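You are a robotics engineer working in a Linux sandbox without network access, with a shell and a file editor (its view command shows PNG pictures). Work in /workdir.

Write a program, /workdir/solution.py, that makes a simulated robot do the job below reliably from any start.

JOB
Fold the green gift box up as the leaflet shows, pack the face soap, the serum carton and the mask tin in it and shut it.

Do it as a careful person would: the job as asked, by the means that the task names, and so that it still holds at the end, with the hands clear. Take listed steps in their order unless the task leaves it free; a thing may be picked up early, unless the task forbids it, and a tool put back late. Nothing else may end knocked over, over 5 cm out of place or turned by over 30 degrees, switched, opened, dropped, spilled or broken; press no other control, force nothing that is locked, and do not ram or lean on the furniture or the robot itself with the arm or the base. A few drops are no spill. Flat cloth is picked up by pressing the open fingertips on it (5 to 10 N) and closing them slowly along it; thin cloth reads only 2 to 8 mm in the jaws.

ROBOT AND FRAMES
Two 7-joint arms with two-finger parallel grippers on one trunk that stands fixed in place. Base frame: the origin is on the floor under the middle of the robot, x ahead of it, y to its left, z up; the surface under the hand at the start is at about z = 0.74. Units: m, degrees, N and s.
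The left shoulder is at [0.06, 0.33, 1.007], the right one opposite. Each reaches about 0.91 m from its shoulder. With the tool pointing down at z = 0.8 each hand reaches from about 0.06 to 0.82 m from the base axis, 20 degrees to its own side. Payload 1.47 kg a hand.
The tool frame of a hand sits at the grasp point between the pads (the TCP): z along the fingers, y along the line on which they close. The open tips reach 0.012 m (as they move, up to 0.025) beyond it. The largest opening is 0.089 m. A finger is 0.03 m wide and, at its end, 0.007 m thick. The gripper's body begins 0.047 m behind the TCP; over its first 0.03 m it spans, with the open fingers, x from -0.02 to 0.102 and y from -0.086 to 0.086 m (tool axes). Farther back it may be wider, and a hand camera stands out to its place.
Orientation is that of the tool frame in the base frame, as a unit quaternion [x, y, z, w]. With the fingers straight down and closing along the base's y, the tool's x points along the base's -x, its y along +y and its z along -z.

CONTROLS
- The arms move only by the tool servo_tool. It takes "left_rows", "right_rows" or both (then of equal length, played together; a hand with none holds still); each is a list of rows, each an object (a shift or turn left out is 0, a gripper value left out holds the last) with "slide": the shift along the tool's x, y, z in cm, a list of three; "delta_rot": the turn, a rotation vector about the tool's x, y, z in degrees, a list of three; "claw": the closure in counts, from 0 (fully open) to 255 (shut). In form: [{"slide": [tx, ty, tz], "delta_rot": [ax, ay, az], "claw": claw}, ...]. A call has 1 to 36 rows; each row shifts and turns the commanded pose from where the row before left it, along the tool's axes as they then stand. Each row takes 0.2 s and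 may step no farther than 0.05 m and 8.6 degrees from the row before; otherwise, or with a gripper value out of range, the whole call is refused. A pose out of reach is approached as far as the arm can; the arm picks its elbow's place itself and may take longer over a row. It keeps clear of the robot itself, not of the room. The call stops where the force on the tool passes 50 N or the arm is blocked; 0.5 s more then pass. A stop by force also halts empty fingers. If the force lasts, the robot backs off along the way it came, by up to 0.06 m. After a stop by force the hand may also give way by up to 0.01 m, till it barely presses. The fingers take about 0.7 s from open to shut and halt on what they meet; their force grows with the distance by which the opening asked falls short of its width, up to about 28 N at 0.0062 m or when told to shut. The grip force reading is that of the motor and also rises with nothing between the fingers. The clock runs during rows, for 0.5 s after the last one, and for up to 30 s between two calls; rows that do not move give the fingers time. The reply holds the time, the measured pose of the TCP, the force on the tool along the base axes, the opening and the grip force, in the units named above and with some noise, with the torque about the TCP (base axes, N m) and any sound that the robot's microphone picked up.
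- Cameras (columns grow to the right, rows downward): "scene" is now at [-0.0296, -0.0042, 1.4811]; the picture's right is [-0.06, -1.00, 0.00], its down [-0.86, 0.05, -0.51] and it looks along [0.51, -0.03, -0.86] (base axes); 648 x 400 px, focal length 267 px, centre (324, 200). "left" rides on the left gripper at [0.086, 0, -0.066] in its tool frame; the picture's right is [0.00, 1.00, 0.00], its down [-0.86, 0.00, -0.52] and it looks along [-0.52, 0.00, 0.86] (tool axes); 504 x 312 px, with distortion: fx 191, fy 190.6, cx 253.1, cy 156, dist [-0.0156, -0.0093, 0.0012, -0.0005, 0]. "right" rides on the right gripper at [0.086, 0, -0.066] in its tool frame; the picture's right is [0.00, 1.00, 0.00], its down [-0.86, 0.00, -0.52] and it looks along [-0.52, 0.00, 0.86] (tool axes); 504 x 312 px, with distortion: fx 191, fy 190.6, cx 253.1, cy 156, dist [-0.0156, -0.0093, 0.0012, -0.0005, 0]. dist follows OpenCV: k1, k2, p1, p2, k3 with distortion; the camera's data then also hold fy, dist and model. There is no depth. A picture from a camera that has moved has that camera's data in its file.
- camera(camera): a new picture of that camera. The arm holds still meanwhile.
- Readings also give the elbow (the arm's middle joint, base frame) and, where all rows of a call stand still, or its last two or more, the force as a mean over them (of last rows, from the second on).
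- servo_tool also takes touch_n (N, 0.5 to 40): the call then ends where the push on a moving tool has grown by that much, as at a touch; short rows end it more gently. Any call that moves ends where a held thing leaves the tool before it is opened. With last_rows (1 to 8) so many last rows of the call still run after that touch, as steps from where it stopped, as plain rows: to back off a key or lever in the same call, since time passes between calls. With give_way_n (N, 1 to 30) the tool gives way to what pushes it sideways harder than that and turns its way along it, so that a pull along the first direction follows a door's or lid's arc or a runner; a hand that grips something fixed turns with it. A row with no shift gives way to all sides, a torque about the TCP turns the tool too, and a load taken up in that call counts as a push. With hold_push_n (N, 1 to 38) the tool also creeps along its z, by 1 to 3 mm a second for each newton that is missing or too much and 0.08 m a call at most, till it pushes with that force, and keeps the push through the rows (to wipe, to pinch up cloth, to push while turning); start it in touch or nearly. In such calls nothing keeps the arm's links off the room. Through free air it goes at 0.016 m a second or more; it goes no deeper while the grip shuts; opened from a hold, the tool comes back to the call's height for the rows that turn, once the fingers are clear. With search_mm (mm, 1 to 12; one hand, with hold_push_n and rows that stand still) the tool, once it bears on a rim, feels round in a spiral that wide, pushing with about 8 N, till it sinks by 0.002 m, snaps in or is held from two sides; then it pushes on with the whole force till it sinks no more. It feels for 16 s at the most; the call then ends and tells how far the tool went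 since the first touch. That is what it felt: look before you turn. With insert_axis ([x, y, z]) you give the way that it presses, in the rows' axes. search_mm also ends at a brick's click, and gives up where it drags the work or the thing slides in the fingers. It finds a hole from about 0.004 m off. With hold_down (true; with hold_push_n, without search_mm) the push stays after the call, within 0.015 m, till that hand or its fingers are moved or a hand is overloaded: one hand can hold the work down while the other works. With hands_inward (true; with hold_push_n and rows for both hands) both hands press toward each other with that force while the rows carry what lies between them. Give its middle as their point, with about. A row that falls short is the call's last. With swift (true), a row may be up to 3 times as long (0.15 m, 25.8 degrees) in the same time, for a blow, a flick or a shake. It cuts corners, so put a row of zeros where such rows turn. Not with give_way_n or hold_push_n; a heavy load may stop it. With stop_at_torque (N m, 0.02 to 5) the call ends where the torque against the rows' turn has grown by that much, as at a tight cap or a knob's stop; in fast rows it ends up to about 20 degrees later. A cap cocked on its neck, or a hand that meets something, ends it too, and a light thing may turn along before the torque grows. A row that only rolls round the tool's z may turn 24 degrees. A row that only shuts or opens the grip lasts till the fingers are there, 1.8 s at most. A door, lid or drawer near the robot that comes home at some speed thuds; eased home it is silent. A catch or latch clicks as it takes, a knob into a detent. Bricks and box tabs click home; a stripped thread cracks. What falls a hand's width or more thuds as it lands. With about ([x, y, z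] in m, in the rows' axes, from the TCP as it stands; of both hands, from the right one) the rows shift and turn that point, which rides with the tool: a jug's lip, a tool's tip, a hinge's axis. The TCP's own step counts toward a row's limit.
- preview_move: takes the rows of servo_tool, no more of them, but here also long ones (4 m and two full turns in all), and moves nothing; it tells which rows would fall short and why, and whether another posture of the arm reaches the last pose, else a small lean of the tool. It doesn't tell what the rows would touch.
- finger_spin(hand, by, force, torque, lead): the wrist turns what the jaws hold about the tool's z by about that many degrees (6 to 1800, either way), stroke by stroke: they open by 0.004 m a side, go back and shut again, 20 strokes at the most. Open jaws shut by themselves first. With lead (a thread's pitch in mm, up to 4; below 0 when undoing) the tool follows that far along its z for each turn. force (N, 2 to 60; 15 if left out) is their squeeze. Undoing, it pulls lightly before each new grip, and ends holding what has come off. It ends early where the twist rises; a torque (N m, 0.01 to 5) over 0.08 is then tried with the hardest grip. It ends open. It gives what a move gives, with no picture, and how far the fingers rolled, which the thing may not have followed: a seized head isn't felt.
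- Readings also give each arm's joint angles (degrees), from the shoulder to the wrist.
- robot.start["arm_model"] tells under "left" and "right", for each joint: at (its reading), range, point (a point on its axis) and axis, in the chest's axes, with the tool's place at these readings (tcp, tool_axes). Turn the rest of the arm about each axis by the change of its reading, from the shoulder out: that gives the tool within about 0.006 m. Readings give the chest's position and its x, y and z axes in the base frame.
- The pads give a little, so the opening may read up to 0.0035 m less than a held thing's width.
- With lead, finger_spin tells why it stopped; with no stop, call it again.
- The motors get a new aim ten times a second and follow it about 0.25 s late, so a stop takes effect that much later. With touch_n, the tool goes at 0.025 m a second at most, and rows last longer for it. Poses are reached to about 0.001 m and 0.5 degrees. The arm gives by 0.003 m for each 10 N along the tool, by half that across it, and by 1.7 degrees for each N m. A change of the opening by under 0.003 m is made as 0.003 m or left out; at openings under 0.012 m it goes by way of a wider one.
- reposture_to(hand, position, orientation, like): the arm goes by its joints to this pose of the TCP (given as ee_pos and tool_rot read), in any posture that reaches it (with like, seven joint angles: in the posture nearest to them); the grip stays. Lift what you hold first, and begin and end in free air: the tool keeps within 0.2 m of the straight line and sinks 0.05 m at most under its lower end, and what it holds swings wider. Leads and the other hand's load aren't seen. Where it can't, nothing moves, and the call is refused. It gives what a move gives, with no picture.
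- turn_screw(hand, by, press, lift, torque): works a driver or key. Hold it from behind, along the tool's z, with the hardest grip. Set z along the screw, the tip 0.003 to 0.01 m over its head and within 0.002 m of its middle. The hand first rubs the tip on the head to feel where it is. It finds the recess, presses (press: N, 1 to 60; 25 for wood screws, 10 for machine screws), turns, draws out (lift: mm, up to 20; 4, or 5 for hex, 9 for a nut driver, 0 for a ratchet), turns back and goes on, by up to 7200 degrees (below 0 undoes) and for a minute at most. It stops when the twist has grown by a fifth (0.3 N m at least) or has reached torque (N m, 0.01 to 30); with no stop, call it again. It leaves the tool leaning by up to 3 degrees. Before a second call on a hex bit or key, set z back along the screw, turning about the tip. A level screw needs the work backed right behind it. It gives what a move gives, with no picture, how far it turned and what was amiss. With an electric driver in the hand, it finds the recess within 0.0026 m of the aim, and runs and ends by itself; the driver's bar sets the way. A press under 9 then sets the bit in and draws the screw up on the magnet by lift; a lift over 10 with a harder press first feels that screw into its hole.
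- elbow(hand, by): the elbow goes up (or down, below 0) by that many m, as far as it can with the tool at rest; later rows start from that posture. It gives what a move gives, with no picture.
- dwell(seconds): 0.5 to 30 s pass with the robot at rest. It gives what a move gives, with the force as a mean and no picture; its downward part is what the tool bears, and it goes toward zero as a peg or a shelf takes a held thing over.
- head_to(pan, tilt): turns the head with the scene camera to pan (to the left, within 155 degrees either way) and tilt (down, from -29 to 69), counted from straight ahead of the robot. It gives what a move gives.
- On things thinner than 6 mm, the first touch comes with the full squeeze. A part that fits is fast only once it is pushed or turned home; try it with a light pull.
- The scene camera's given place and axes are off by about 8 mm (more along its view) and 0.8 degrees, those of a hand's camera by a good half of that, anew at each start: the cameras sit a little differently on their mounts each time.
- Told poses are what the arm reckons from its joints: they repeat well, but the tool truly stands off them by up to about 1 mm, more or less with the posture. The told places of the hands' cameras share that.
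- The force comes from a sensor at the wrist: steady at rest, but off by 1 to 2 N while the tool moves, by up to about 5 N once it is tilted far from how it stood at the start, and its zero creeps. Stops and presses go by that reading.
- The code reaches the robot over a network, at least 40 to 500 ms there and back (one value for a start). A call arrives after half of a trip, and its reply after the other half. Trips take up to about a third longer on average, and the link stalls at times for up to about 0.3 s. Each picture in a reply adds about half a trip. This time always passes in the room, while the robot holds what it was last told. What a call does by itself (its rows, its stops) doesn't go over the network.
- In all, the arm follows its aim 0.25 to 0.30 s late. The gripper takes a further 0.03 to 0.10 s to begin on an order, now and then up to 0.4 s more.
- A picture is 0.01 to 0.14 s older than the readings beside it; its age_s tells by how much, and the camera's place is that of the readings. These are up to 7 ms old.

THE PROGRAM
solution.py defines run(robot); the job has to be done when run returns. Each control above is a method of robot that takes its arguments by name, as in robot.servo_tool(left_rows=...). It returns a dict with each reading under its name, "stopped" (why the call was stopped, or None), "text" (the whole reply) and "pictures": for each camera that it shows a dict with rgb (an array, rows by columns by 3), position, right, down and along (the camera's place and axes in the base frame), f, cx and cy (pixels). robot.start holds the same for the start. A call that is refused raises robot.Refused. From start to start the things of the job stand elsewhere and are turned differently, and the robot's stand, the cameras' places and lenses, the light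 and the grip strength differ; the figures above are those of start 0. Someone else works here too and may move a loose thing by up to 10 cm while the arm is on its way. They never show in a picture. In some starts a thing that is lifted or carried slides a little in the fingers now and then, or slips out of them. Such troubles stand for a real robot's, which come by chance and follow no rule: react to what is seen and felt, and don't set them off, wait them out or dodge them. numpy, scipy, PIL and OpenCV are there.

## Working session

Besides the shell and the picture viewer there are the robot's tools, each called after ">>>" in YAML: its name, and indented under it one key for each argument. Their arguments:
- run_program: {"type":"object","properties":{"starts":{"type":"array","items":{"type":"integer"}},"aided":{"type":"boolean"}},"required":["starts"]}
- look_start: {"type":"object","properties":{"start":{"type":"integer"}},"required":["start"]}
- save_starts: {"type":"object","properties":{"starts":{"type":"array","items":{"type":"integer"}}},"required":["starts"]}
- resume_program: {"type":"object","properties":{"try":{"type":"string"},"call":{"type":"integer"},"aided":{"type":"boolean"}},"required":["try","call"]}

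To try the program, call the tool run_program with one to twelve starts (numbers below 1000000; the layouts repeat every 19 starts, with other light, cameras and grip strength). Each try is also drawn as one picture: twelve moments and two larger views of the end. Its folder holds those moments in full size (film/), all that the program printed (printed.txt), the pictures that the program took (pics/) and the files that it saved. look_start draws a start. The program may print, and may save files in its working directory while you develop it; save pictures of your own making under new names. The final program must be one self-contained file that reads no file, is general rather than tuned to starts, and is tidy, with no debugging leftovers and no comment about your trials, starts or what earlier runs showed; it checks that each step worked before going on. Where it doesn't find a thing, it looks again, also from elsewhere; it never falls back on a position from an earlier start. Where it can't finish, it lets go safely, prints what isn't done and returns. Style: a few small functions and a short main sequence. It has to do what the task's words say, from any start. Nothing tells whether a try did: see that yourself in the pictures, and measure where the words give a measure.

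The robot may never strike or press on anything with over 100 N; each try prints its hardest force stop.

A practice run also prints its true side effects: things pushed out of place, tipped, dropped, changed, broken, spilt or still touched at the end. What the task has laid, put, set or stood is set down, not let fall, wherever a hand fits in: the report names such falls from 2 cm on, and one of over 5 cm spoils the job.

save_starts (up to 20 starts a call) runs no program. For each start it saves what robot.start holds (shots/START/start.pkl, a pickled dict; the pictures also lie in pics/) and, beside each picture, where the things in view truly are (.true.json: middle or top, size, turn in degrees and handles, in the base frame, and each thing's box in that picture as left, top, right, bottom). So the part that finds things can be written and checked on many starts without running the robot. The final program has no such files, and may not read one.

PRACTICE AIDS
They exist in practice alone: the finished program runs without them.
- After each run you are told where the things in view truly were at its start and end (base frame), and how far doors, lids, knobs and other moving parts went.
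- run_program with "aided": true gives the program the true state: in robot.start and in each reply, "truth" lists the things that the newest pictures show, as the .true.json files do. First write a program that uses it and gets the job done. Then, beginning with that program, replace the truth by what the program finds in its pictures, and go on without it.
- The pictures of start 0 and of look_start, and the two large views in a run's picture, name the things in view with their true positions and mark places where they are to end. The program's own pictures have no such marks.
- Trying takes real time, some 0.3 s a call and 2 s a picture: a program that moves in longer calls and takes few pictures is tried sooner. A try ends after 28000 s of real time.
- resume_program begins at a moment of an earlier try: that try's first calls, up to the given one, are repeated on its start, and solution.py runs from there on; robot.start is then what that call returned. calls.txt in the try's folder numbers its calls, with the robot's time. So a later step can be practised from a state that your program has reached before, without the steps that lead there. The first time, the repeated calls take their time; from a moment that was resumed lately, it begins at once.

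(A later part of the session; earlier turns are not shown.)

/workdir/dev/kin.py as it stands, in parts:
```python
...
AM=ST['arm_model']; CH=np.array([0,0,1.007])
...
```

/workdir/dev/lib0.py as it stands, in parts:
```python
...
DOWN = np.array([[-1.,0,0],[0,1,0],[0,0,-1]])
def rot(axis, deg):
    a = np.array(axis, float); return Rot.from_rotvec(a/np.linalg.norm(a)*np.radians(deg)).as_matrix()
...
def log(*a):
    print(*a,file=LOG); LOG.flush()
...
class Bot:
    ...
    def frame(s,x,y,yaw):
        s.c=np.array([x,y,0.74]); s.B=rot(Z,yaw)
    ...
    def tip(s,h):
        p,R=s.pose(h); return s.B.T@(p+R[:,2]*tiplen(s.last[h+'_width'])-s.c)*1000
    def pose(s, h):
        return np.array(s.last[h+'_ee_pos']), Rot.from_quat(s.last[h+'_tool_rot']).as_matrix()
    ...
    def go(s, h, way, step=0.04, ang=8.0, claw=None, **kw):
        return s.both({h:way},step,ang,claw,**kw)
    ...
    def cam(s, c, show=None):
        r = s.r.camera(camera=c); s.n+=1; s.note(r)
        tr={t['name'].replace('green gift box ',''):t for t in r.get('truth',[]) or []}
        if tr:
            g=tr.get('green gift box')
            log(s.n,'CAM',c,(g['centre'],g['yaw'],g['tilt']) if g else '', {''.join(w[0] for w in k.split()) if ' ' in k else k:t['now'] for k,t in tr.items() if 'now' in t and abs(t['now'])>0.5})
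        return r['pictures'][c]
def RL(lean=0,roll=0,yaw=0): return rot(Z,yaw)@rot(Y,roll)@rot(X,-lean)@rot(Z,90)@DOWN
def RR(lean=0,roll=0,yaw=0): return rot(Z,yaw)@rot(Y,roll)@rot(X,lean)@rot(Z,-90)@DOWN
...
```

View /workdir/tmp/a.png

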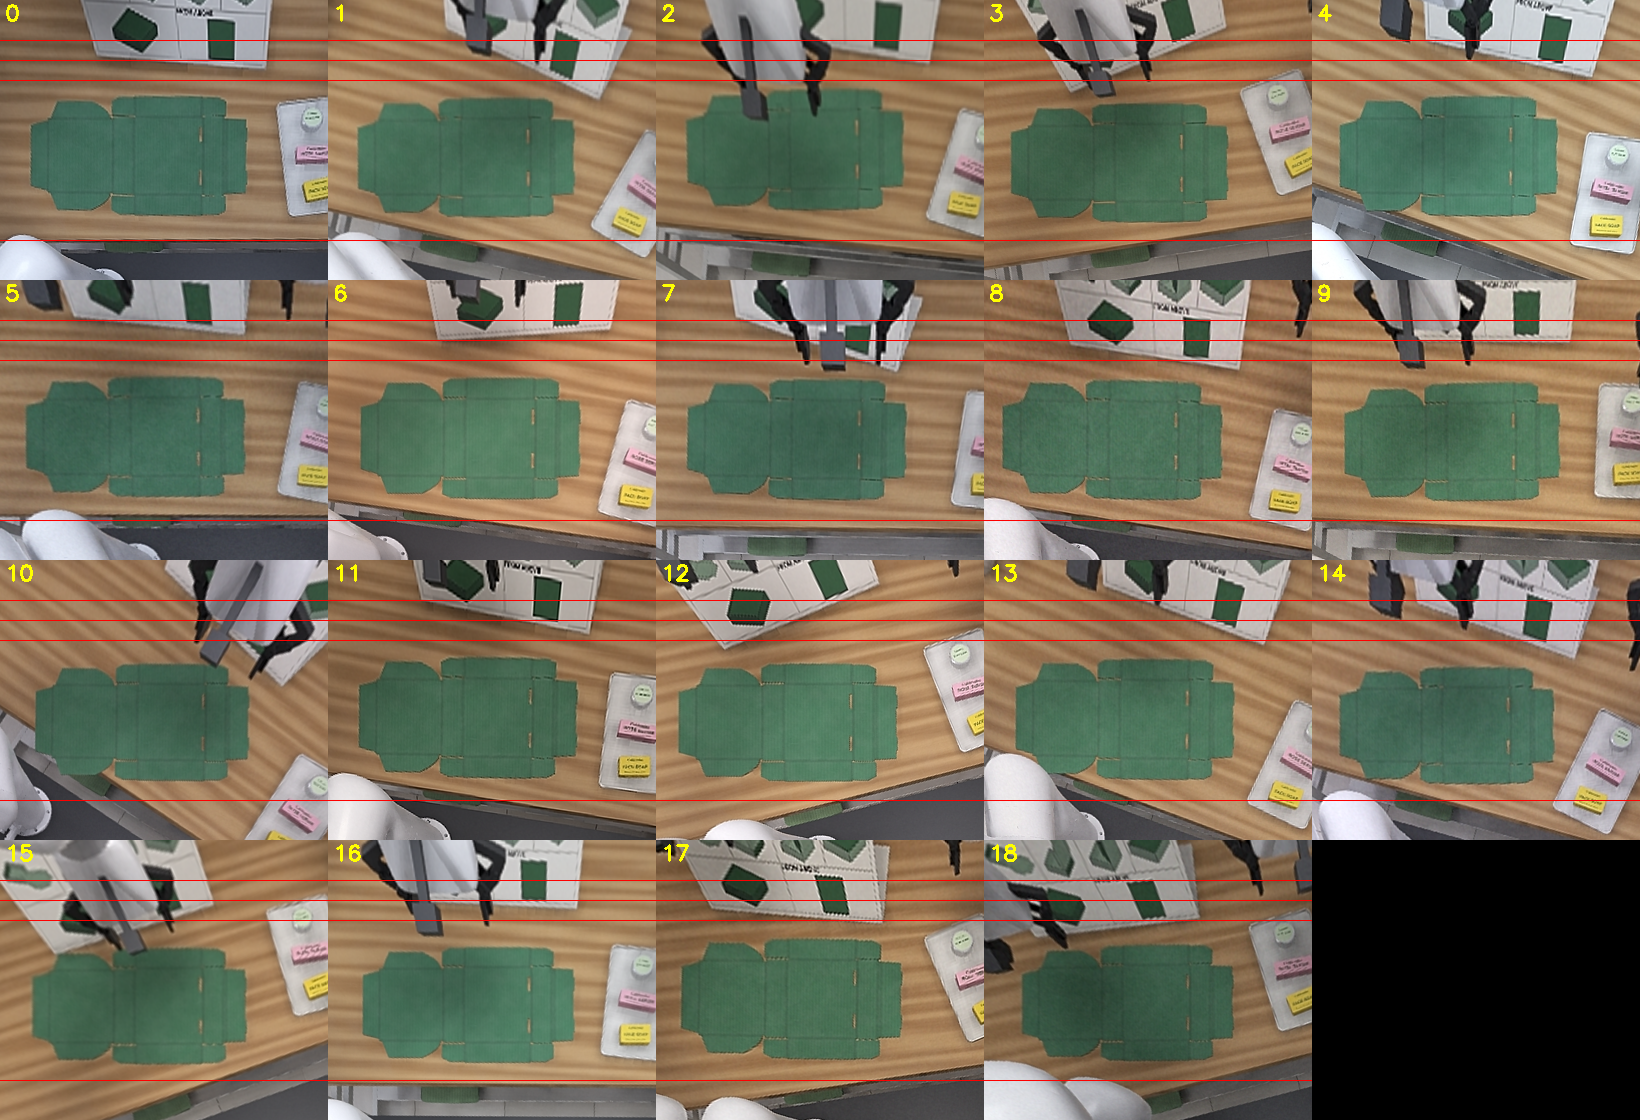

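```bash
cd /workdir; ls; ls dev; cat dev/lib0.py; cat dev/st.py
```

```text
dev
pics
runs
shots
solution.py
start0
tmp
boxposes.npy
dry.py
e1.py
e10.py
e2.py
e3.py
e4.py
e5.py
e6.py
e7.py
e8.py
e9.py
geo.py
kin.py
last.sh
leaf.json
leaf.py
lib0.py
model.py
mont.py
ortho.py
show.sh
st.py
import numpy as np, json
from scipy.spatial.transform import Rotation as Rot
from PIL import Image

DOWN = np.array([[-1.,0,0],[0,1,0],[0,0,-1]])
def rot(axis, deg):
    a = np.array(axis, float); return Rot.from_rotvec(a/np.linalg.norm(a)*np.radians(deg)).as_matrix()
X,Y,Z = np.eye(3)
LOG=open('log.txt','w')
def log(*a):
    print(*a,file=LOG); LOG.flush()
def angle(A,B): return np.degrees(Rot.from_matrix(A.T@B).magnitude())
KEYS=('time','left_','right_','chest','head','left joints','right joints','stops so far')
def tiplen(w): return np.interp(w,[0,0.0071,0.0196,0.0444,0.067,0.0887],[0.0245,0.025,0.0254,0.0236,0.0193,0.0123])
class Bot:
    def __init__(s, robot):
        s.r = robot; s.last = robot.start; s.n = 0
        s.cmd = {h: s.pose(h) for h in ('left','right')}
        s.T = {}; s.note(robot.start)
        s.c=np.zeros(3); s.B=np.eye(3); s.verbose=True
    def note(s,r):
        for t in r.get('truth',[]) or []: s.T[t['name'].replace('green gift box ','')]=t
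    def frame(s,x,y,yaw):
        s.c=np.array([x,y,0.74]); s.B=rot(Z,yaw)
    def W(s,tip,R,w=0.0):
        """tip in mm in the box frame (z from the table), R in the box frame -> TCP pose"""
        Q=s.B@R
        return s.c+s.B@np.array(tip,float)/1000-Q[:,2]*tiplen(w), Q
    def tip(s,h):
        p,R=s.pose(h); return s.B.T@(p+R[:,2]*tiplen(s.last[h+'_width'])-s.c)*1000
    def pose(s, h):
        return np.array(s.last[h+'_ee_pos']), Rot.from_quat(s.last[h+'_tool_rot']).as_matrix()
    def rows(s, h, way, step=0.04, ang=8.0, claw=None):
        p, R = s.cmd[h]; rows = []
        for w in way:
            q, Q = np.array(w[0], float), w[1]
            if len(w)>2: claw=w[2]
            rv = Rot.from_matrix(R.T@Q).as_rotvec()
            n = max(1, int(np.ceil(max(np.linalg.norm(q-p)/step, np.degrees(np.linalg.norm(rv))/ang)-1e-6)))
            d = (q-p)/n
            for i in range(n):
                row = {'slide': list(map(float, R.T@d*100)), 'delta_rot': list(map(float, np.degrees(rv)/n))}
                if claw is not None: row['claw'] = int(claw)
                rows.append(row)
                R = R@Rot.from_rotvec(rv/n).as_matrix()
            p = q
        s.cmd[h] = (p, R)
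        return rows
    def after(s,hands,goals):
        s.n+=1
        extra=[l for l in s.last['text'].split('\n') if not l.startswith(KEYS)]
        for h in hands:
            p,R=s.pose(h); e=(p-s.cmd[h][0])*1000; a=angle(R,s.cmd[h][1])
            F=s.B.T@np.array(s.last[h+'_ft_force'])
            if s.verbose: log(s.n,h[0].upper(),'tip',np.round(s.tip(h),1),'err',np.round(s.B.T@e,1),round(a,1),'F',np.round(F,1),'w',round(s.last[h+'_width']*1000,1),'t',s.last['time'], 'q',[int(v) for v in s.last[h+'_joint angles']] if s.verbose==2 else '')
            if s.last['stopped'] or np.linalg.norm(e)>2+0.35*np.linalg.norm(F) or a>1.5+0.2*np.linalg.norm(F) or any('commanded pose' in l for l in extra):
                s.cmd[h]=(p,R)
        if extra: log('   ',' | '.join(extra)[:260])
    def go(s, h, way, step=0.04, ang=8.0, claw=None, **kw):
        return s.both({h:way},step,ang,claw,**kw)
    def both(s, ways, step=0.04, ang=8.0, claw=None, **kw):
        st=dict(s.cmd)
        rows={h:s.rows(h,w,step,ang,claw) for h,w in ways.items()}
        n=max(map(len,rows.values()))
        for h in rows: rows[h]+=[{'slide':[0,0,0]}]*(n-len(rows[h]))
        s.cmd.update(st)
        for i in range(0,n,36):
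            for h in rows:
                p,R=s.cmd[h]
                for r in rows[h][i:i+36]:
                    p=p+R@np.array(r['slide'])/100; R=R@Rot.from_rotvec(r.get('delta_rot',[0,0,0]),degrees=True).as_matrix()
                s.cmd[h]=(p,R)
            want=dict(s.cmd)
            s.last=s.r.servo_tool(**{h+'_rows':rows[h][i:i+36] for h in rows},**kw)
            s.after(list(rows),want)
            if s.last['stopped'] or any(s.cmd[h] is not want[h] for h in rows): break
        return s.last
    def stay(s,h,n=2,claw=None,**kw):
        return s.go(h,[s.cmd[h]]*n,claw=claw,**kw)
    def repos(s,h,pose,like=None):
        kw={'like':list(like)} if like is not None else {}
        s.last=s.r.reposture_to(hand=h,position=list(map(float,pose[0])),orientation=list(map(float,Rot.from_matrix(pose[1]).as_quat())),**kw)
        s.cmd[h]=(np.array(pose[0]),pose[1]); s.after([h],None)
    def cam(s, c, show=None):
        r = s.r.camera(camera=c); s.n+=1; s.note(r)
        tr={t['name'].replace('green gift box ',''):t for t in r.get('truth',[]) or []}
        if tr:
            g=tr.get('green gift box')
            log(s.n,'CAM',c,(g['centre'],g['yaw'],g['tilt']) if g else '', {''.join(w[0] for w in k.split()) if ' ' in k else k:t['now'] for k,t in tr.items() if 'now' in t and abs(t['now'])>0.5})
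        return r['pictures'][c]
def RL(lean=0,roll=0,yaw=0): return rot(Z,yaw)@rot(Y,roll)@rot(X,-lean)@rot(Z,90)@DOWN
def RR(lean=0,roll=0,yaw=0): return rot(Z,yaw)@rot(Y,roll)@rot(X,lean)@rot(Z,-90)@DOWN
np.set_printoptions(suppress=True)
def give(R,F):
    return R@(np.array([0.68,0.68,0.3])*(R.T@np.array(F,float)))
def rebox(b,cam='scene'):
    b.T.pop('green gift box',None)
    b.cam(cam)
    T=b.T
    if 'green gift box' in T:
        g=T['green gift box']
        ax=[np.array(T[n]['axis'])*s for n,s in (('back wall',1),('front wall',-1),('lid',1)) if n in T]
        yaw=np.degrees(np.arctan2(*np.mean(ax,0)[1::-1])) if ax else g['yaw']
        b.frame(*g['centre'][:2],(yaw+g['yaw'])/2)
def hold(b,h,u,v,R,claw=128,force=30,via=()):
    W=b.W; w=0.0887*(1-claw/255)
    low=3+15.5*abs(R[2,0])+(w*500+5)*abs(R[2,1])
    b.go(h,list(via)+[W((u,v,90),R,w),W((u,v,low+5),R,w)],claw=claw)
    b.go(h,[W(np.array((u,v,low))+give(R,(0,0,-force)),R,w)]*2,step=0.005)
    b.held=(h,u,v,low,R,w)
def unhold(b,z=100):
    h,u,v,low,R,w=b.held
    t=b.tip(h)
    b.go(h,[b.W((t[0],t[1],low+4),R,w),b.W((t[0],t[1],z),R,w)],step=0.02)
def lift(b,h,edge,out,L,R,path,push=12,via=()):
    """edge: (u,v) of the flap's free edge, out: unit (u,v) pointing away from the hinge"""
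    W=b.W; out=np.array([*out,0.]); H=np.array([*edge,0.])-out*L
    lead=-R[:,0]*np.sign(R[:,0]@out)*15.5
    def F(s,z): return W(H+out*s+Z*z-lead,R)
    def at():
        p=b.tip(h)+b.B.T@b.pose(h)[1]@R.T@lead-H; return np.round([p@out,p[2]],1)
    b.go(h,list(via)+[F(L+8,80),F(L+8,6)],claw=255)
    b.go(h,[F(L+8,-5)],step=0.0015,touch_n=2)
    z=at()[1]-0.4
    c=push*0.7
    b.go(h,[F(L+8,z),F(L-c,z)],step=0.004)
    log('  engaged',at())
    way=[F(L*np.cos(np.radians(a))-c*k,z+L*np.sin(np.radians(a))) for a,k in path]
    b.go(h,way)
    log('  lifted',at())
    return F,at
def side(b,s):
    R=rot(Y,-10*s)@DOWN
    F,at=lift(b,'right',(147.5*s,-35),(s,0),51,R,[(4,1),(8,1.05),(13,1.1),(18,1.05),(24,0.9),(30,0.7),(36,0.5)])
    b.cam('scene')
    b.go('right',[F(20,35),F(0,37),F(-15,34),F(-27,27)],step=0.008); log(at())
    b.cam('scene')
    b.go('right',[F(-10,45),F(20,70),F(20,110)],step=0.02)
    rebox(b)
def ear(b,h,su,sv,top=150):
    W=b.W; a=np.radians(74)
    up=np.array([su*np.cos(a),0,np.sin(a)]); inn=np.array([-su*np.sin(a),0,np.cos(a)]); d0=np.array([0,sv,0.])
    H=np.array([su*96.5,sv*83.2,1.5])+up*27
    R=DOWN
    def P(t,r=42,gap=0):
        t=np.radians(t); d=d0*np.cos(t)+inn*np.sin(t); n=d0*np.sin(t)-inn*np.cos(t)
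        p=H+d*r+n*1.5; m=n[:2]/np.linalg.norm(n[:2])
        p[:2]+=m*(gap+15.5*abs(m[0])+7*abs(m[1])); p[2]=26
        return W(p,R)
    p0=P(0,gap=16)
    b.go(h,[(p0[0]+Z*0.08,R),p0],claw=255)
    b.go(h,[P(t) for t in range(0,top+1,15)],step=0.015)
    b.cam('scene')
    p=P(95); b.go(h,[P(t) for t in range(top,90,-15)]+[(p[0]+Z*0.07,R)],step=0.025)
    rebox(b)
```

```bash
cd /workdir; cat dev/kin.py dev/model.py dev/dry.py dev/e10.py dev/show.sh dev/mont.py dev/ortho.py
```

```text
import numpy as np, pickle
from scipy.spatial.transform import Rotation as Rot
ST=pickle.load(open('/workdir/shots/0/start.pkl','rb'))
AM=ST['arm_model']; CH=np.array([0,0,1.007])
def rodr(a,t):
    K=np.array([[0,-a[2],a[1]],[a[2],0,-a[0]],[-a[1],a[0],0]]); return np.eye(3)+np.sin(t)*K+(1-np.cos(t))*K@K
def fk(h,q):
    m=AM[h]; R=np.eye(3); t=CH.copy(); P=[];A=[]
    for i in range(7):
        a=np.array(m['axis'][i]);a/=np.linalg.norm(a); p=np.array(m['point'][i])
        P.append(R@p+t);A.append(R@a)
        Q=rodr(a,np.radians(q[i]-m['at'][i])); t=t+R@(p-Q@p); R=R@Q
    return R@np.array(m['tcp'])+t, R@np.array(m['tool_axes']).T, np.array(P), np.array(A)
def ik(h,p,R,q0,it=60,null=None):
    q=np.array(q0,float); rg=np.array(AM[h]['range'])
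    for _ in range(it):
        pp,RR,P,A=fk(h,q)
        e=np.r_[p-pp,0.2*Rot.from_matrix(R@RR.T).as_rotvec()]
        if np.linalg.norm(e)<2e-4: break
        J=np.vstack([np.cross(A,pp-P).T,0.2*A.T])
        dq=J.T@np.linalg.solve(J@J.T+1e-4*np.eye(6),e)
        dq*=min(1,0.3/np.abs(dq).max())
        q=np.clip(q+np.degrees(dq),rg[:,0]+1,rg[:,1]-1)
    return q,np.linalg.norm(e)
if __name__=='__main__':
    print(fk('right',[169.8,-59.6,-124.8,90.2,-54.6,60.4,-119.3])[:2])
    for h in AM:
        p,R,P,A=fk(h,[0]*7); print(h,np.round(p,3),np.round(R,2)); print(np.round(P,3),np.round(A,2))
import numpy as np, itertools
from kin import fk, ik, AM
def tiplen(w): return np.interp(w,[0,0.0071,0.0196,0.0444,0.067,0.0887],[0.0245,0.025,0.0254,0.0236,0.0193,0.0123])
def boxpts(x,y,z): return np.array(list(itertools.product(x,y,z)),float)
def hand_parts(w):
    """convex parts (point sets, mm, tool frame)"""
    t=tiplen(w)*1000; h=w*500; P={}
    for s in (-1,1):
        P['fing%d'%s]=np.vstack([boxpts((-15.5,15.5),(s*h,s*(h+6)),(t,t-42)),boxpts((-7,7),(s*h,s*(h+14)),(t-40,t-50))])
        ky=np.interp(w,[0,0.0444,0.0887],[56,72,86]); kz=np.interp(w,[0,0.0444,0.0887],[-45,-58,-78])
        P['link%d'%s]=np.vstack([boxpts((-17,17),(s*h,s*(h+24)),(t-48,t-62)),boxpts((-8,8),(s*ky,),(kz+6,kz-8)),boxpts((-17,17),(s*15,),(-65,))])
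    P['body']=np.vstack([boxpts((-26,26),(-52,52),(-58,)),boxpts((-38,38),(-42,42),(-150,))])
    P['cam']=boxpts((68,104),(-16,16),(-55,-95))
    P['stalk']=np.vstack([boxpts((35,),(-6,6),(-115,-130)),boxpts((80,),(-6,6),(-70,-85))])
    P['back']=boxpts((-30,-62),(-17,17),(-88,-135))
    a=np.linspace(0,6.283,10,endpoint=False)
    P['neck']=np.array([(45*np.cos(i),45*np.sin(i),z) for i in a for z in(-150,-275)])
    return P
def arm_caps(h,q):
    p,R,P,A=fk(h,q)
    top=P[6]-R[:,2]*0.097
    mid=P[3]+(P[4]-P[3])*0.3
    return {'wrist':(P[5],top,0.048),'fore':(P[3],P[5],0.052),'elbow':(P[3]-A[3]*0.04,P[3]+A[3]*0.04,0.06),'upper':(P[1],P[2],0.065),'col':(P[0]-[0,0,0.27],P[0],0.07)}
def dist(A,B):
    """distance of two convex point sets (Gilbert)"""
    d=A.mean(0)-B.mean(0); lo=0
    for _ in range(60):
        s=A[np.argmin(A@d)]-B[np.argmax(B@d)]; n=np.linalg.norm(d)
        if n<1e-5: return 0.
        lo=max(lo,s@d/n)
        if n-lo<5e-4: break
        e=s-d; t=np.clip(-d@e/(e@e+1e-18),0,1); d=d+t*e
    return lo
def hand_world(p,R,w): return {k:v@R.T/1000+p for k,v in hand_parts(w).items()}
if __name__=='__main__':
    from ortho import *; from scipy.spatial.transform import Rotation as Rot
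    import glob
    fs=sorted(glob.glob('/workdir/runs/004_start0/pics/*left.png'))[1:]
    qs=[([124,-20,-78,117,-21,69,-125],0,0),([106,-7,-65,117,-7,65,-46],0,-90),([106,-7,-65,117,-7,65,-46],.0449,-90),([106,-7,-65,117,-7,65,-46],.0887,-90),([96,-5,-56,118,-4,65,42],0,-180),([96,-5,-56,118,-4,65,42],0,-180)]
    out=[]
    for f,(q,w,yaw) in zip(fs,qs):
        c=load(f); im=cv2.resize(c['rgb'],None,fx=2,fy=2,interpolation=cv2.INTER_CUBIC)
        R=Rot.from_euler('z',yaw,degrees=True).as_matrix()@np.diag([-1,1,-1.])
        for k,v in hand_world(np.array([.42,-.05,.98]),R,w).items():
            px=project(c,v); px=px[px[:,0]>-1000]
            if len(px)>2: cv2.polylines(im,[cv2.convexHull((px*2+.5).astype(np.int32))],True,(255,0,0),1)
        for k,(a,b,r) in arm_caps('right',q).items():
            g=np.random.randn(300,3); g*=r/np.linalg.norm(g,axis=1)[:,None]
            px=project(c,np.vstack([a+g,b+g])); px=px[np.abs(px[:,0])<1500]
            if len(px)>2: cv2.polylines(im,[cv2.convexHull((px*2+.5).astype(np.int32))],True,(0,0,255),1)
        out.append(np.rot90(im,-1)[:620,:480])
    Image.fromarray(np.hstack([out[i] for i in (0,1,3,5)])).save('/workdir/tmp/a.png')
"""kinematic dry run: python3 dry.py prog.py starts..."""
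import sys, json, pickle, os, numpy as np
sys.path.insert(0,'/workdir/dev')
from model import *
from scipy.spatial.transform import Rotation as Rot
BP=np.load('/workdir/dev/boxposes.npy')
S=np.array([(0,0,1),(0,0,-1)]+[(np.cos(a)*c,np.sin(a)*c,z) for z,c in((-.7,.714),(0,1),(.7,.714)) for a in np.linspace(0,6.283,8,endpoint=False)])
def Rz(a): return Rot.from_euler('z',a,degrees=True).as_matrix()
class Fake:
    Refused=RuntimeError
    def __init__(s,i):
        st=pickle.load(open(f'/workdir/shots/{i}/start.pkl','rb')); s.i=i
        s.p={h:np.array(st[h+'_ee_pos']) for h in AM}; s.R={h:Rot.from_quat(st[h+'_tool_rot']).as_matrix() for h in AM}
        s.q={h:np.array(st[h+'_joint angles']) for h in AM}; s.w={h:.0887 for h in AM}
        s.T={}
        for c in ('scene','left','right'):
            for t in json.load(open(f'/workdir/shots/{i}/pics/000_{c}.true.json'))['things']: s.T[t['name']]=t
        s.obs={}
        lf=LEAF.get(i)
        if lf is not None:
            s.obs['leaflet']=np.array([(x,y,z) for x in(-.21,.21) for y,z in((-.096,0),(.096,0),(.06,.265))])@Rz(lf[2]).T+[lf[0],lf[1],.74]
        t=s.T.get('white goods tray',{'centre':s.T['serum carton']['centre'],'yaw':s.T['mask tin']['yaw']})
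        s.obs['tray']=boxpts((-.08,.08),(-.14,.14),(0,.026))@Rz(t['yaw']).T+[*t['centre'][:2],.74]
        s.obs['pole']=boxpts((-.13,-.07),(-.03,.03),(.7,1.5))
        s.n=0; s.bad={}; s.start=s.reply(); s.start['pictures']=st['pictures']; s.tag=''
    def reply(s,stopped=None):
        r={'time':0,'stopped':stopped,'text':'','truth':list(s.T.values()),'pictures':{c:None for c in('scene','left','right')}}
        for h in AM:
            r.update({h+'_ee_pos':s.p[h].copy(),h+'_tool_rot':Rot.from_matrix(s.R[h]).as_quat(),h+'_ft_force':[0,0,0],h+'_width':s.w[h],h+'_joint angles':s.q[h]})
        return r
    def flag(s,k,v):
        k=(s.n,k); s.bad[k]=min(s.bad.get(k,1e9),v)
    def check(s,moved):
        H={h:hand_world(s.p[h],s.R[h],s.w[h]) for h in AM}
        for h in AM:
            for k,(a,b,r) in arm_caps(h,s.q[h]).items(): H[h][k]=np.vstack([a+S*r,b+S*r])
        def near(A,B,m):
            if np.any(A.min(0)>B.max(0)+m) or np.any(B.min(0)>A.max(0)+m): return 1
            return dist(A,B)
        for ka,A in H['left'].items():
            for kb,B in H['right'].items():
                d=near(A,B,.015)
                if d<.015: s.flag(f'L{ka.strip("-1")}-R{kb.strip("-1")}',d*1000)
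        for h in moved:
            for ka,A in H[h].items():
                if ka=='col': continue
                if not ka.startswith('fing') and A[:,2].min()<.748: s.flag(h[0]+ka+'-table',(A[:,2].min()-.74)*1000)
                for kb,B in s.obs.items():
                    if kb=='tray' and ka.startswith('fing') and s.w[h]>.02: continue
                    d=near(A,B,.02)
                    if d<.02: s.flag(f'{h[0]}{ka.strip("-1")}-{kb}',d*1000)
                if ka in('neck','wrist','cam','body'):
                    for kb in('col','upper'):
                        d=near(A,H[h][kb],.01)
                        if d<.01: s.flag(f'{h[0]}{ka}-own{kb}',d*1000)
    def servo_tool(s,left_rows=None,right_rows=None,touch_n=None,**kw):
        s.n+=1; rows={h:r for h,r in(('left',left_rows),('right',right_rows)) if r}
        for i in range(max(map(len,rows.values()))):
            for h,rr in rows.items():
                r=rr[i]; sl=np.array(r.get('slide',[0,0,0]))/100
                assert np.linalg.norm(sl)<=.05 and np.linalg.norm(r.get('delta_rot',[0]))<=8.6
                s.p[h]=s.p[h]+s.R[h]@sl; s.R[h]=s.R[h]@Rot.from_rotvec(r.get('delta_rot',[0,0,0]),degrees=True).as_matrix()
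                if 'claw' in r: s.w[h]=.0887*(1-r['claw']/255)
                s.q[h],e=ik(h,s.p[h],s.R[h],s.q[h])
                if e>1e-3: s.flag(h[0]+'-reach',-e*1000)
                if touch_n:
                    z=min(v[:,2].min() for v in hand_world(s.p[h],s.R[h],s.w[h]).values())
                    if z<.74: s.p[h][2]+=.74-z; return s.reply('touch')
            s.check(rows)
        return s.reply()
    def camera(s,camera): s.n+=1; return s.reply()
    def dwell(s,seconds): s.n+=1; return s.reply()
    def head_to(s,**k): s.n+=1; return s.reply()
LEAF={int(k):v for k,v in json.load(open('/workdir/dev/leaf.json')).items()}
if __name__=='__main__':
    os.chdir('/workdir/tmp'); src=open(sys.argv[1]).read()
    for i in map(int,sys.argv[2:]):
        g={'DRY':True}; exec(src,g); f=Fake(i); g['run'](f)
        by={}
        for (n,k),v in f.bad.items(): by.setdefault(k,[]).append((n,v))
        print(i,'; '.join(f"{k} {min(v for n,v in l):.0f} @{','.join(str(n) for n,v in l)}" for k,l in by.items()))
def run(robot):
    b = Bot(robot); rebox(b); W=b.W
    hold(b,'left',10,25,RL(30),via=[W((10,20,200),DOWN),W((10,20,150),RL(30))])
    b.go('right',[W((-100,-200,150),DOWN)],claw=255)
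    side(b,-1)
    side(b,1)
    ear(b,'right',1,-1)
    ear(b,'right',-1,-1)
D=$(/workdir/dev/last.sh); grep -v "stopped in row" $D/log.txt | sed 's/ q $//; s/ t [0-9.]*//; s/  */ /g; s/\[ /[/g; s/ \]/]/g' | cut -c1-${1:-200}; tail -5 $D/printed.txt | cut -c1-300
import sys
from PIL import Image
# usage: mont.py out cols scale [rot] files...
out,cols,scale,rot=sys.argv[1],int(sys.argv[2]),float(sys.argv[3]),int(sys.argv[4])
ims=[Image.open(f).convert('RGB') for f in sys.argv[5:]]
ims=[i.rotate(rot,expand=True).resize((int((i.width if rot%180==0 else i.height)*scale),int((i.height if rot%180==0 else i.width)*scale)),Image.LANCZOS) for i in ims]
w=max(i.width for i in ims);h=max(i.height for i in ims)
M=Image.new('RGB',(w*cols,h*((len(ims)+cols-1)//cols)))
for k,i in enumerate(ims): M.paste(i,(w*(k%cols),h*(k//cols)))
M.save(out)
import numpy as np, json, cv2
from PIL import Image
def load(path):
    c=json.load(open(path.replace('.png','.json'))); c['rgb']=np.array(Image.open(path).convert('RGB')); return c
def project(c,P):
    d=np.asarray(P,float)-np.array(c['position'])
    z=d@np.array(c['along']); x=d@np.array(c['right'])/z; y=d@np.array(c['down'])/z
    if 'dist' in c:
        k1,k2,p1,p2,k3=c['dist']; r=x*x+y*y; g=1+k1*r+k2*r*r+k3*r**3
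        x,y=x*g+2*p1*x*y+p2*(r+2*x*x), y*g+p1*(r+2*y*y)+2*p2*x*y
        x=np.where((r>4)|(z<0),-99,x)
    return np.stack([c['f']*x+c['cx'],c.get('fy',c['f'])*y+c['cy']],-1)
def ortho(c,cen,yaw,ur,vr,res=0.0005,z=0.743):
    # rows: u decreasing, cols: v decreasing
    u=np.arange(ur[1],ur[0],-res); v=np.arange(vr[1],vr[0],-res)
    U,V=np.meshgrid(u,v,indexing='ij'); a=np.radians(yaw)
    P=np.stack([cen[0]+U*np.cos(a)-V*np.sin(a),cen[1]+U*np.sin(a)+V*np.cos(a),z+0*U],-1)
    px=project(c,P).astype(np.float32)
    return cv2.remap(c['rgb'],px[...,0],px[...,1],cv2.INTER_CUBIC)
```

View /workdir/start0/pics/000_scene.png

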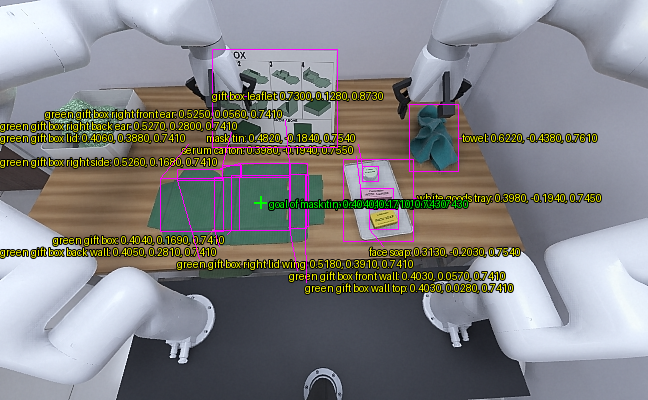

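```bash
cd /workdir/dev; cat > st.py <<'EOF'
def give(R,F):
    return R@(np.array([0.68,0.68,0.3])*(R.T@np.array(F,float)))
def force(b,h): return b.B.T@np.array(b.last[h+'_ft_force'])
def shift(b,h,d,n=1):
    p,R=b.cmd[h]; return [(p+b.B@np.array(d,float)/1000,R)]*n
def rebox(b,cam='scene'):
    b.T.pop('green gift box',None)
    b.cam(cam)
    T=b.T
    if 'green gift box' in T:
        g=T['green gift box']
        ax=[np.array(T[n]['axis'])*s for n,s in (('back wall',1),('front wall',-1),('lid',1)) if n in T]
        yaw=np.degrees(np.arctan2(*np.mean(ax,0)[1::-1])) if ax else g['yaw']
        b.frame(*g['centre'][:2],(yaw+g['yaw'])/2)
def hold(b,h,u,v,R,w=0.06,push=(0,0,-30),via=()):
    W=b.W; claw=255*(1-w/0.0887)
    low=3+15.5*abs(R[2,0])+(w*500+5)*abs(R[2,1])
    b.go(h,list(via)+[W((u,v,100),R,w)]+[W((u,v,low+5),R,w)]*3,claw=claw)
    zero=force(b,h)
    b.go(h,[W(np.array((u,v,low))+give(R,(0,0,push[2]*0.8)),R,w)]*3,step=0.006)
    b.held=(h,u,v,low,R,w,zero)
    lean_on(b,push)
def lean_on(b,push):
    h,u,v,low,R,w,zero=b.held
    for _ in range(2):
        miss=np.array(push)+force(b,h)-zero
        if np.abs(miss).max()<2: break
        b.go(h,shift(b,h,give(R,miss),3))
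def unhold(b,z=100):
    h,u,v,low,R,w,zero=b.held
    t=b.tip(h)
    b.go(h,[b.W((t[0],t[1],low+3),R,w)]*2+[b.W((t[0],t[1],z),R,w)],step=0.03)
def lift(b,h,edge,out,L,R,path,push=12,via=()):
    """edge: (u,v) of the flap's free edge, out: unit (u,v) pointing away from the hinge"""
    W=b.W; out=np.array([*out,0.]); H=np.array([*edge,0.])-out*L
    lead=-R[:,0]*np.sign(R[:,0]@out)*15.5
    def F(s,z): return W(H+out*s+Z*z-lead,R)
    def at():
        p=b.tip(h)+b.B.T@b.pose(h)[1]@R.T@lead-H; return np.round([p@out,p[2]],1)
    b.go(h,list(via)+[F(L+8,80)]+[F(L+8,5)]*3,claw=255)
    zero=force(b,h)
    b.go(h,[F(L+8,-4)],step=0.0015,touch_n=2)
    z=at()[1]-0.4
    c=push*0.7
    b.go(h,[F(L+8,z)]+[F(L-c,z)]*3,step=0.004)
    for _ in range(3):
        miss=push-(force(b,h)-zero)@out
        if miss<2: break
        c+=0.8*miss; b.go(h,[F(L-c,z)]*3,step=0.004)
    d=at()[0]-L; H=H+out*d; c+=d
    log('  engaged',at(),'d',round(d,1),'c',round(c,1),'z',z)
    way=[F(L*np.cos(np.radians(a))-c*k,z+L*np.sin(np.radians(a))) for a,k in path]
    b.go(h,way)
    log('  lifted',at(),np.round(force(b,h)-zero,1))
    return F,at
ARC=[(4,1),(8,1.05),(13,1.1),(18,1.05),(24,0.9),(30,0.7),(36,0.5)]
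def side(b,h,s,v,R,via=()):
    F,at=lift(b,h,(147.5*s,v),(s,0),51,R,ARC,via=via)
    b.cam('scene')
    b.go(h,[F(20,35),F(0,37),F(-15,34),F(-29,27)],step=0.008); log(at())
    b.cam('scene')
    b.go(h,[F(-10,45),F(20,70),F(20,110)],step=0.02)
    rebox(b)
def ear(b,h,su,sv,R,top=140,via=()):
    W=b.W; a=np.radians(74)
    up=np.array([su*np.cos(a),0,np.sin(a)]); inn=np.array([-su*np.sin(a),0,np.cos(a)]); d0=np.array([0,sv,0.])
    H=np.array([su*96.5,sv*83.2,1.5])+up*27
    def P(t,r=42,gap=0):
        t=np.radians(t); d=d0*np.cos(t)+inn*np.sin(t); n=d0*np.sin(t)-inn*np.cos(t)
        p=H+d*r+n*1.5; m=n*[1,1,0]/np.linalg.norm(n[:2])
        p+=m*(gap+15.5*abs(m@R[:,0])+7*abs(m@R[:,1])); p[2]=26
        return W(p,R)
    p0=P(0,gap=16)
    b.go(h,list(via)+[(p0[0]+Z*0.08,R),p0],claw=255)
    b.go(h,[P(t) for t in range(0,top+1,14)],step=0.015)
    b.cam('scene')
    p=P(95); b.go(h,[P(t) for t in range(top,90,-15)]+[(p[0]+Z*0.07,R)],step=0.025)
    rebox(b)
EOF
cat > e11.py <<'EOF'
def run(robot):
    b = Bot(robot); rebox(b); W=b.W
    hold(b,'left',5,10,RL(40),push=(-5,0,-30),via=[W((10,20,200),DOWN),W((10,20,150),RL(40))])
    side(b,'right',-1,-30,rot(X,15)@rot(Y,10)@DOWN,via=[W((-150,-200,150),DOWN)])
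    b.go('right',[W((-100,-250,150),DOWN)])
    unhold(b)
    b.go('left',[W((100,200,150),DOWN)])
    rebox(b)
    hold(b,'right',-5,-10,RR(40),push=(5,0,-30),via=[W((0,-150,150),RR(40))])
    side(b,'left',1,30,rot(X,-15)@rot(Y,-10)@DOWN)
EOF
cat lib0.py st.py e11.py > ../solution.py; time python3 dry.py /workdir/solution.py 0 8 11 12 17
```

```text
0 llink-1-table 0 @5; llink1-table 0 @5; Lcam-Rbody 7 @14,16; Lcam-Rlink 5 @14,16; r-reach -56 @22,23; rlink-1-table 0 @25; rlink1-table 0 @25; Lbody-Rcam 7 @34,36; Llink-Rcam 5 @34,36
8 llink-1-table 0 @5; llink1-table 0 @5; Lcam-Rbody 7 @14,16; Lcam-Rlink 5 @14,16; rlink-1-table 0 @25; rlink1-table 0 @25; Lbody-Rcam 7 @34,36; Llink-Rcam 5 @34,36
11 llink-1-table 0 @5; llink1-table 0 @5; r-reach -5 @6,14; Lcam-Rbody 7 @14,16; Lcam-Rlink 5 @14,16; rlink-1-table 0 @25; rlink1-table 0 @25; Lbody-Rcam 7 @34,36; Llink-Rcam 5 @34,36
12 llink-1-table 0 @5; llink1-table 0 @5; Lcam-Rbody 7 @14,16; Lcam-Rlink 5 @14,16; rlink-1-table 0 @25; rlink1-table 0 @25; Lbody-Rcam 7 @34,36; Llink-Rcam 5 @34,36
17 llink-1-table 0 @5; llink1-table 0 @5; Lcam-Rbody 7 @14,16; Lcam-Rlink 5 @14,16; rlink-1-table 0 @25; rlink1-table 0 @25; lfing-leaflet 7 @26,27,28; Lbody-Rcam 7 @34,36; Llink-Rcam 5 @34,36
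real	0m7.411s
user	0m7.296s
sys	0m0.110s
```

```bash
cd /workdir/dev; python3 - <<'EOF'
s=open('st.py').read()
s=s.replace("""    def F(s,z): return W(H+out*s+Z*z-lead,R)
""","""    def F(s,z,Q=R): return W(H+out*s+Z*z+Q[:,0]*np.sign(Q[:,0]@out)*15.5+Z*7*abs(Q[2,1]),Q)
""")
s=s.replace("""@R.T@lead-H;""","""@R.T@lead-H-Z*7*abs(R[2,1]);""")
s=s.replace("""def side(b,h,s,v,R,via=()):
    F,at=lift(b,h,(147.5*s,v),(s,0),51,R,ARC,via=via)""","""def side(b,h,s,v,Q,via=()):
    F,at=lift(b,h,(147.5*s,v),(s,0),51,rot(Y,-10*s)@Q,ARC,via=via)""")
s=s.replace("[F(20,35),F(0,37),F(-15,34),F(-29,27)]","[F(20,35),F(0,37,Q),F(-15,34,Q),F(-29,27,Q)]").replace("[F(-10,45),F(20,70),F(20,110)]","[F(-10,45,Q),F(20,70,Q),F(20,110,Q)]")
open('st.py','w').write(s)
EOF
cat > e11.py <<'EOF'
def run(robot):
    b = Bot(robot); rebox(b); W=b.W; b.verbose=2
    hold(b,'left',10,10,RL(35),push=(-5,0,-30),via=[W((10,20,200),DOWN),W((10,20,150),RL(35))])
    side(b,'right',-1,-25,rot(X,10)@DOWN,via=[W((-150,-200,150),DOWN)])
    b.go('right',[W((-100,-250,150),DOWN)])
    unhold(b)
    b.go('left',[W((100,200,150),DOWN)])
    rebox(b)
    hold(b,'right',-10,-10,RR(35),push=(5,0,-30),via=[W((0,-150,150),RR(20))])
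    side(b,'left',1,25,rot(X,-10)@DOWN)
EOF
cat lib0.py st.py e11.py > ../solution.py; python3 dry.py /workdir/solution.py 0 11 17; python3 -c "
from kin import *
print(AM['right']['range'],AM['left']['range'])"
```

```text
0 llink-1-table 6 @5; llink1-table 6 @5; Lcam-Rbody 5 @14; r-reach -8 @22; rlink-1-table 6 @25; rlink1-table 6 @25; Lcam-Rcam 6 @30,31,32,34; Lbody-Rcam 5 @34
11 llink-1-table 6 @5; llink1-table 6 @5; r-reach -21 @6,7,8,9,10,11,12,14,16; Lcam-Rbody 5 @14; rlink-1-table 6 @25; rlink1-table 6 @25; Lcam-Rcam 6 @30,31,32,34; Lbody-Rcam 5 @34
17 llink-1-table 6 @5; llink1-table 6 @5; Lcam-Rbody 5 @14; rlink-1-table 6 @25; rlink1-table 6 @25; lfing-leaflet 7 @26,27,28; Lcam-Rcam 6 @30,31,32,34; Lbody-Rcam 5 @34
[[-175.0, 175.0], [-116.0, 118.0], [-175.0, 175.0], [-3.0, 181.0], [-175.0, 175.0], [-95.0, 178.0], [-175.0, 175.0]] [[-175.0, 175.0], [-116.0, 118.0], [-175.0, 175.0], [-3.0, 181.0], [-175.0, 175.0], [-95.0, 178.0], [-175.0, 175.0]]
```

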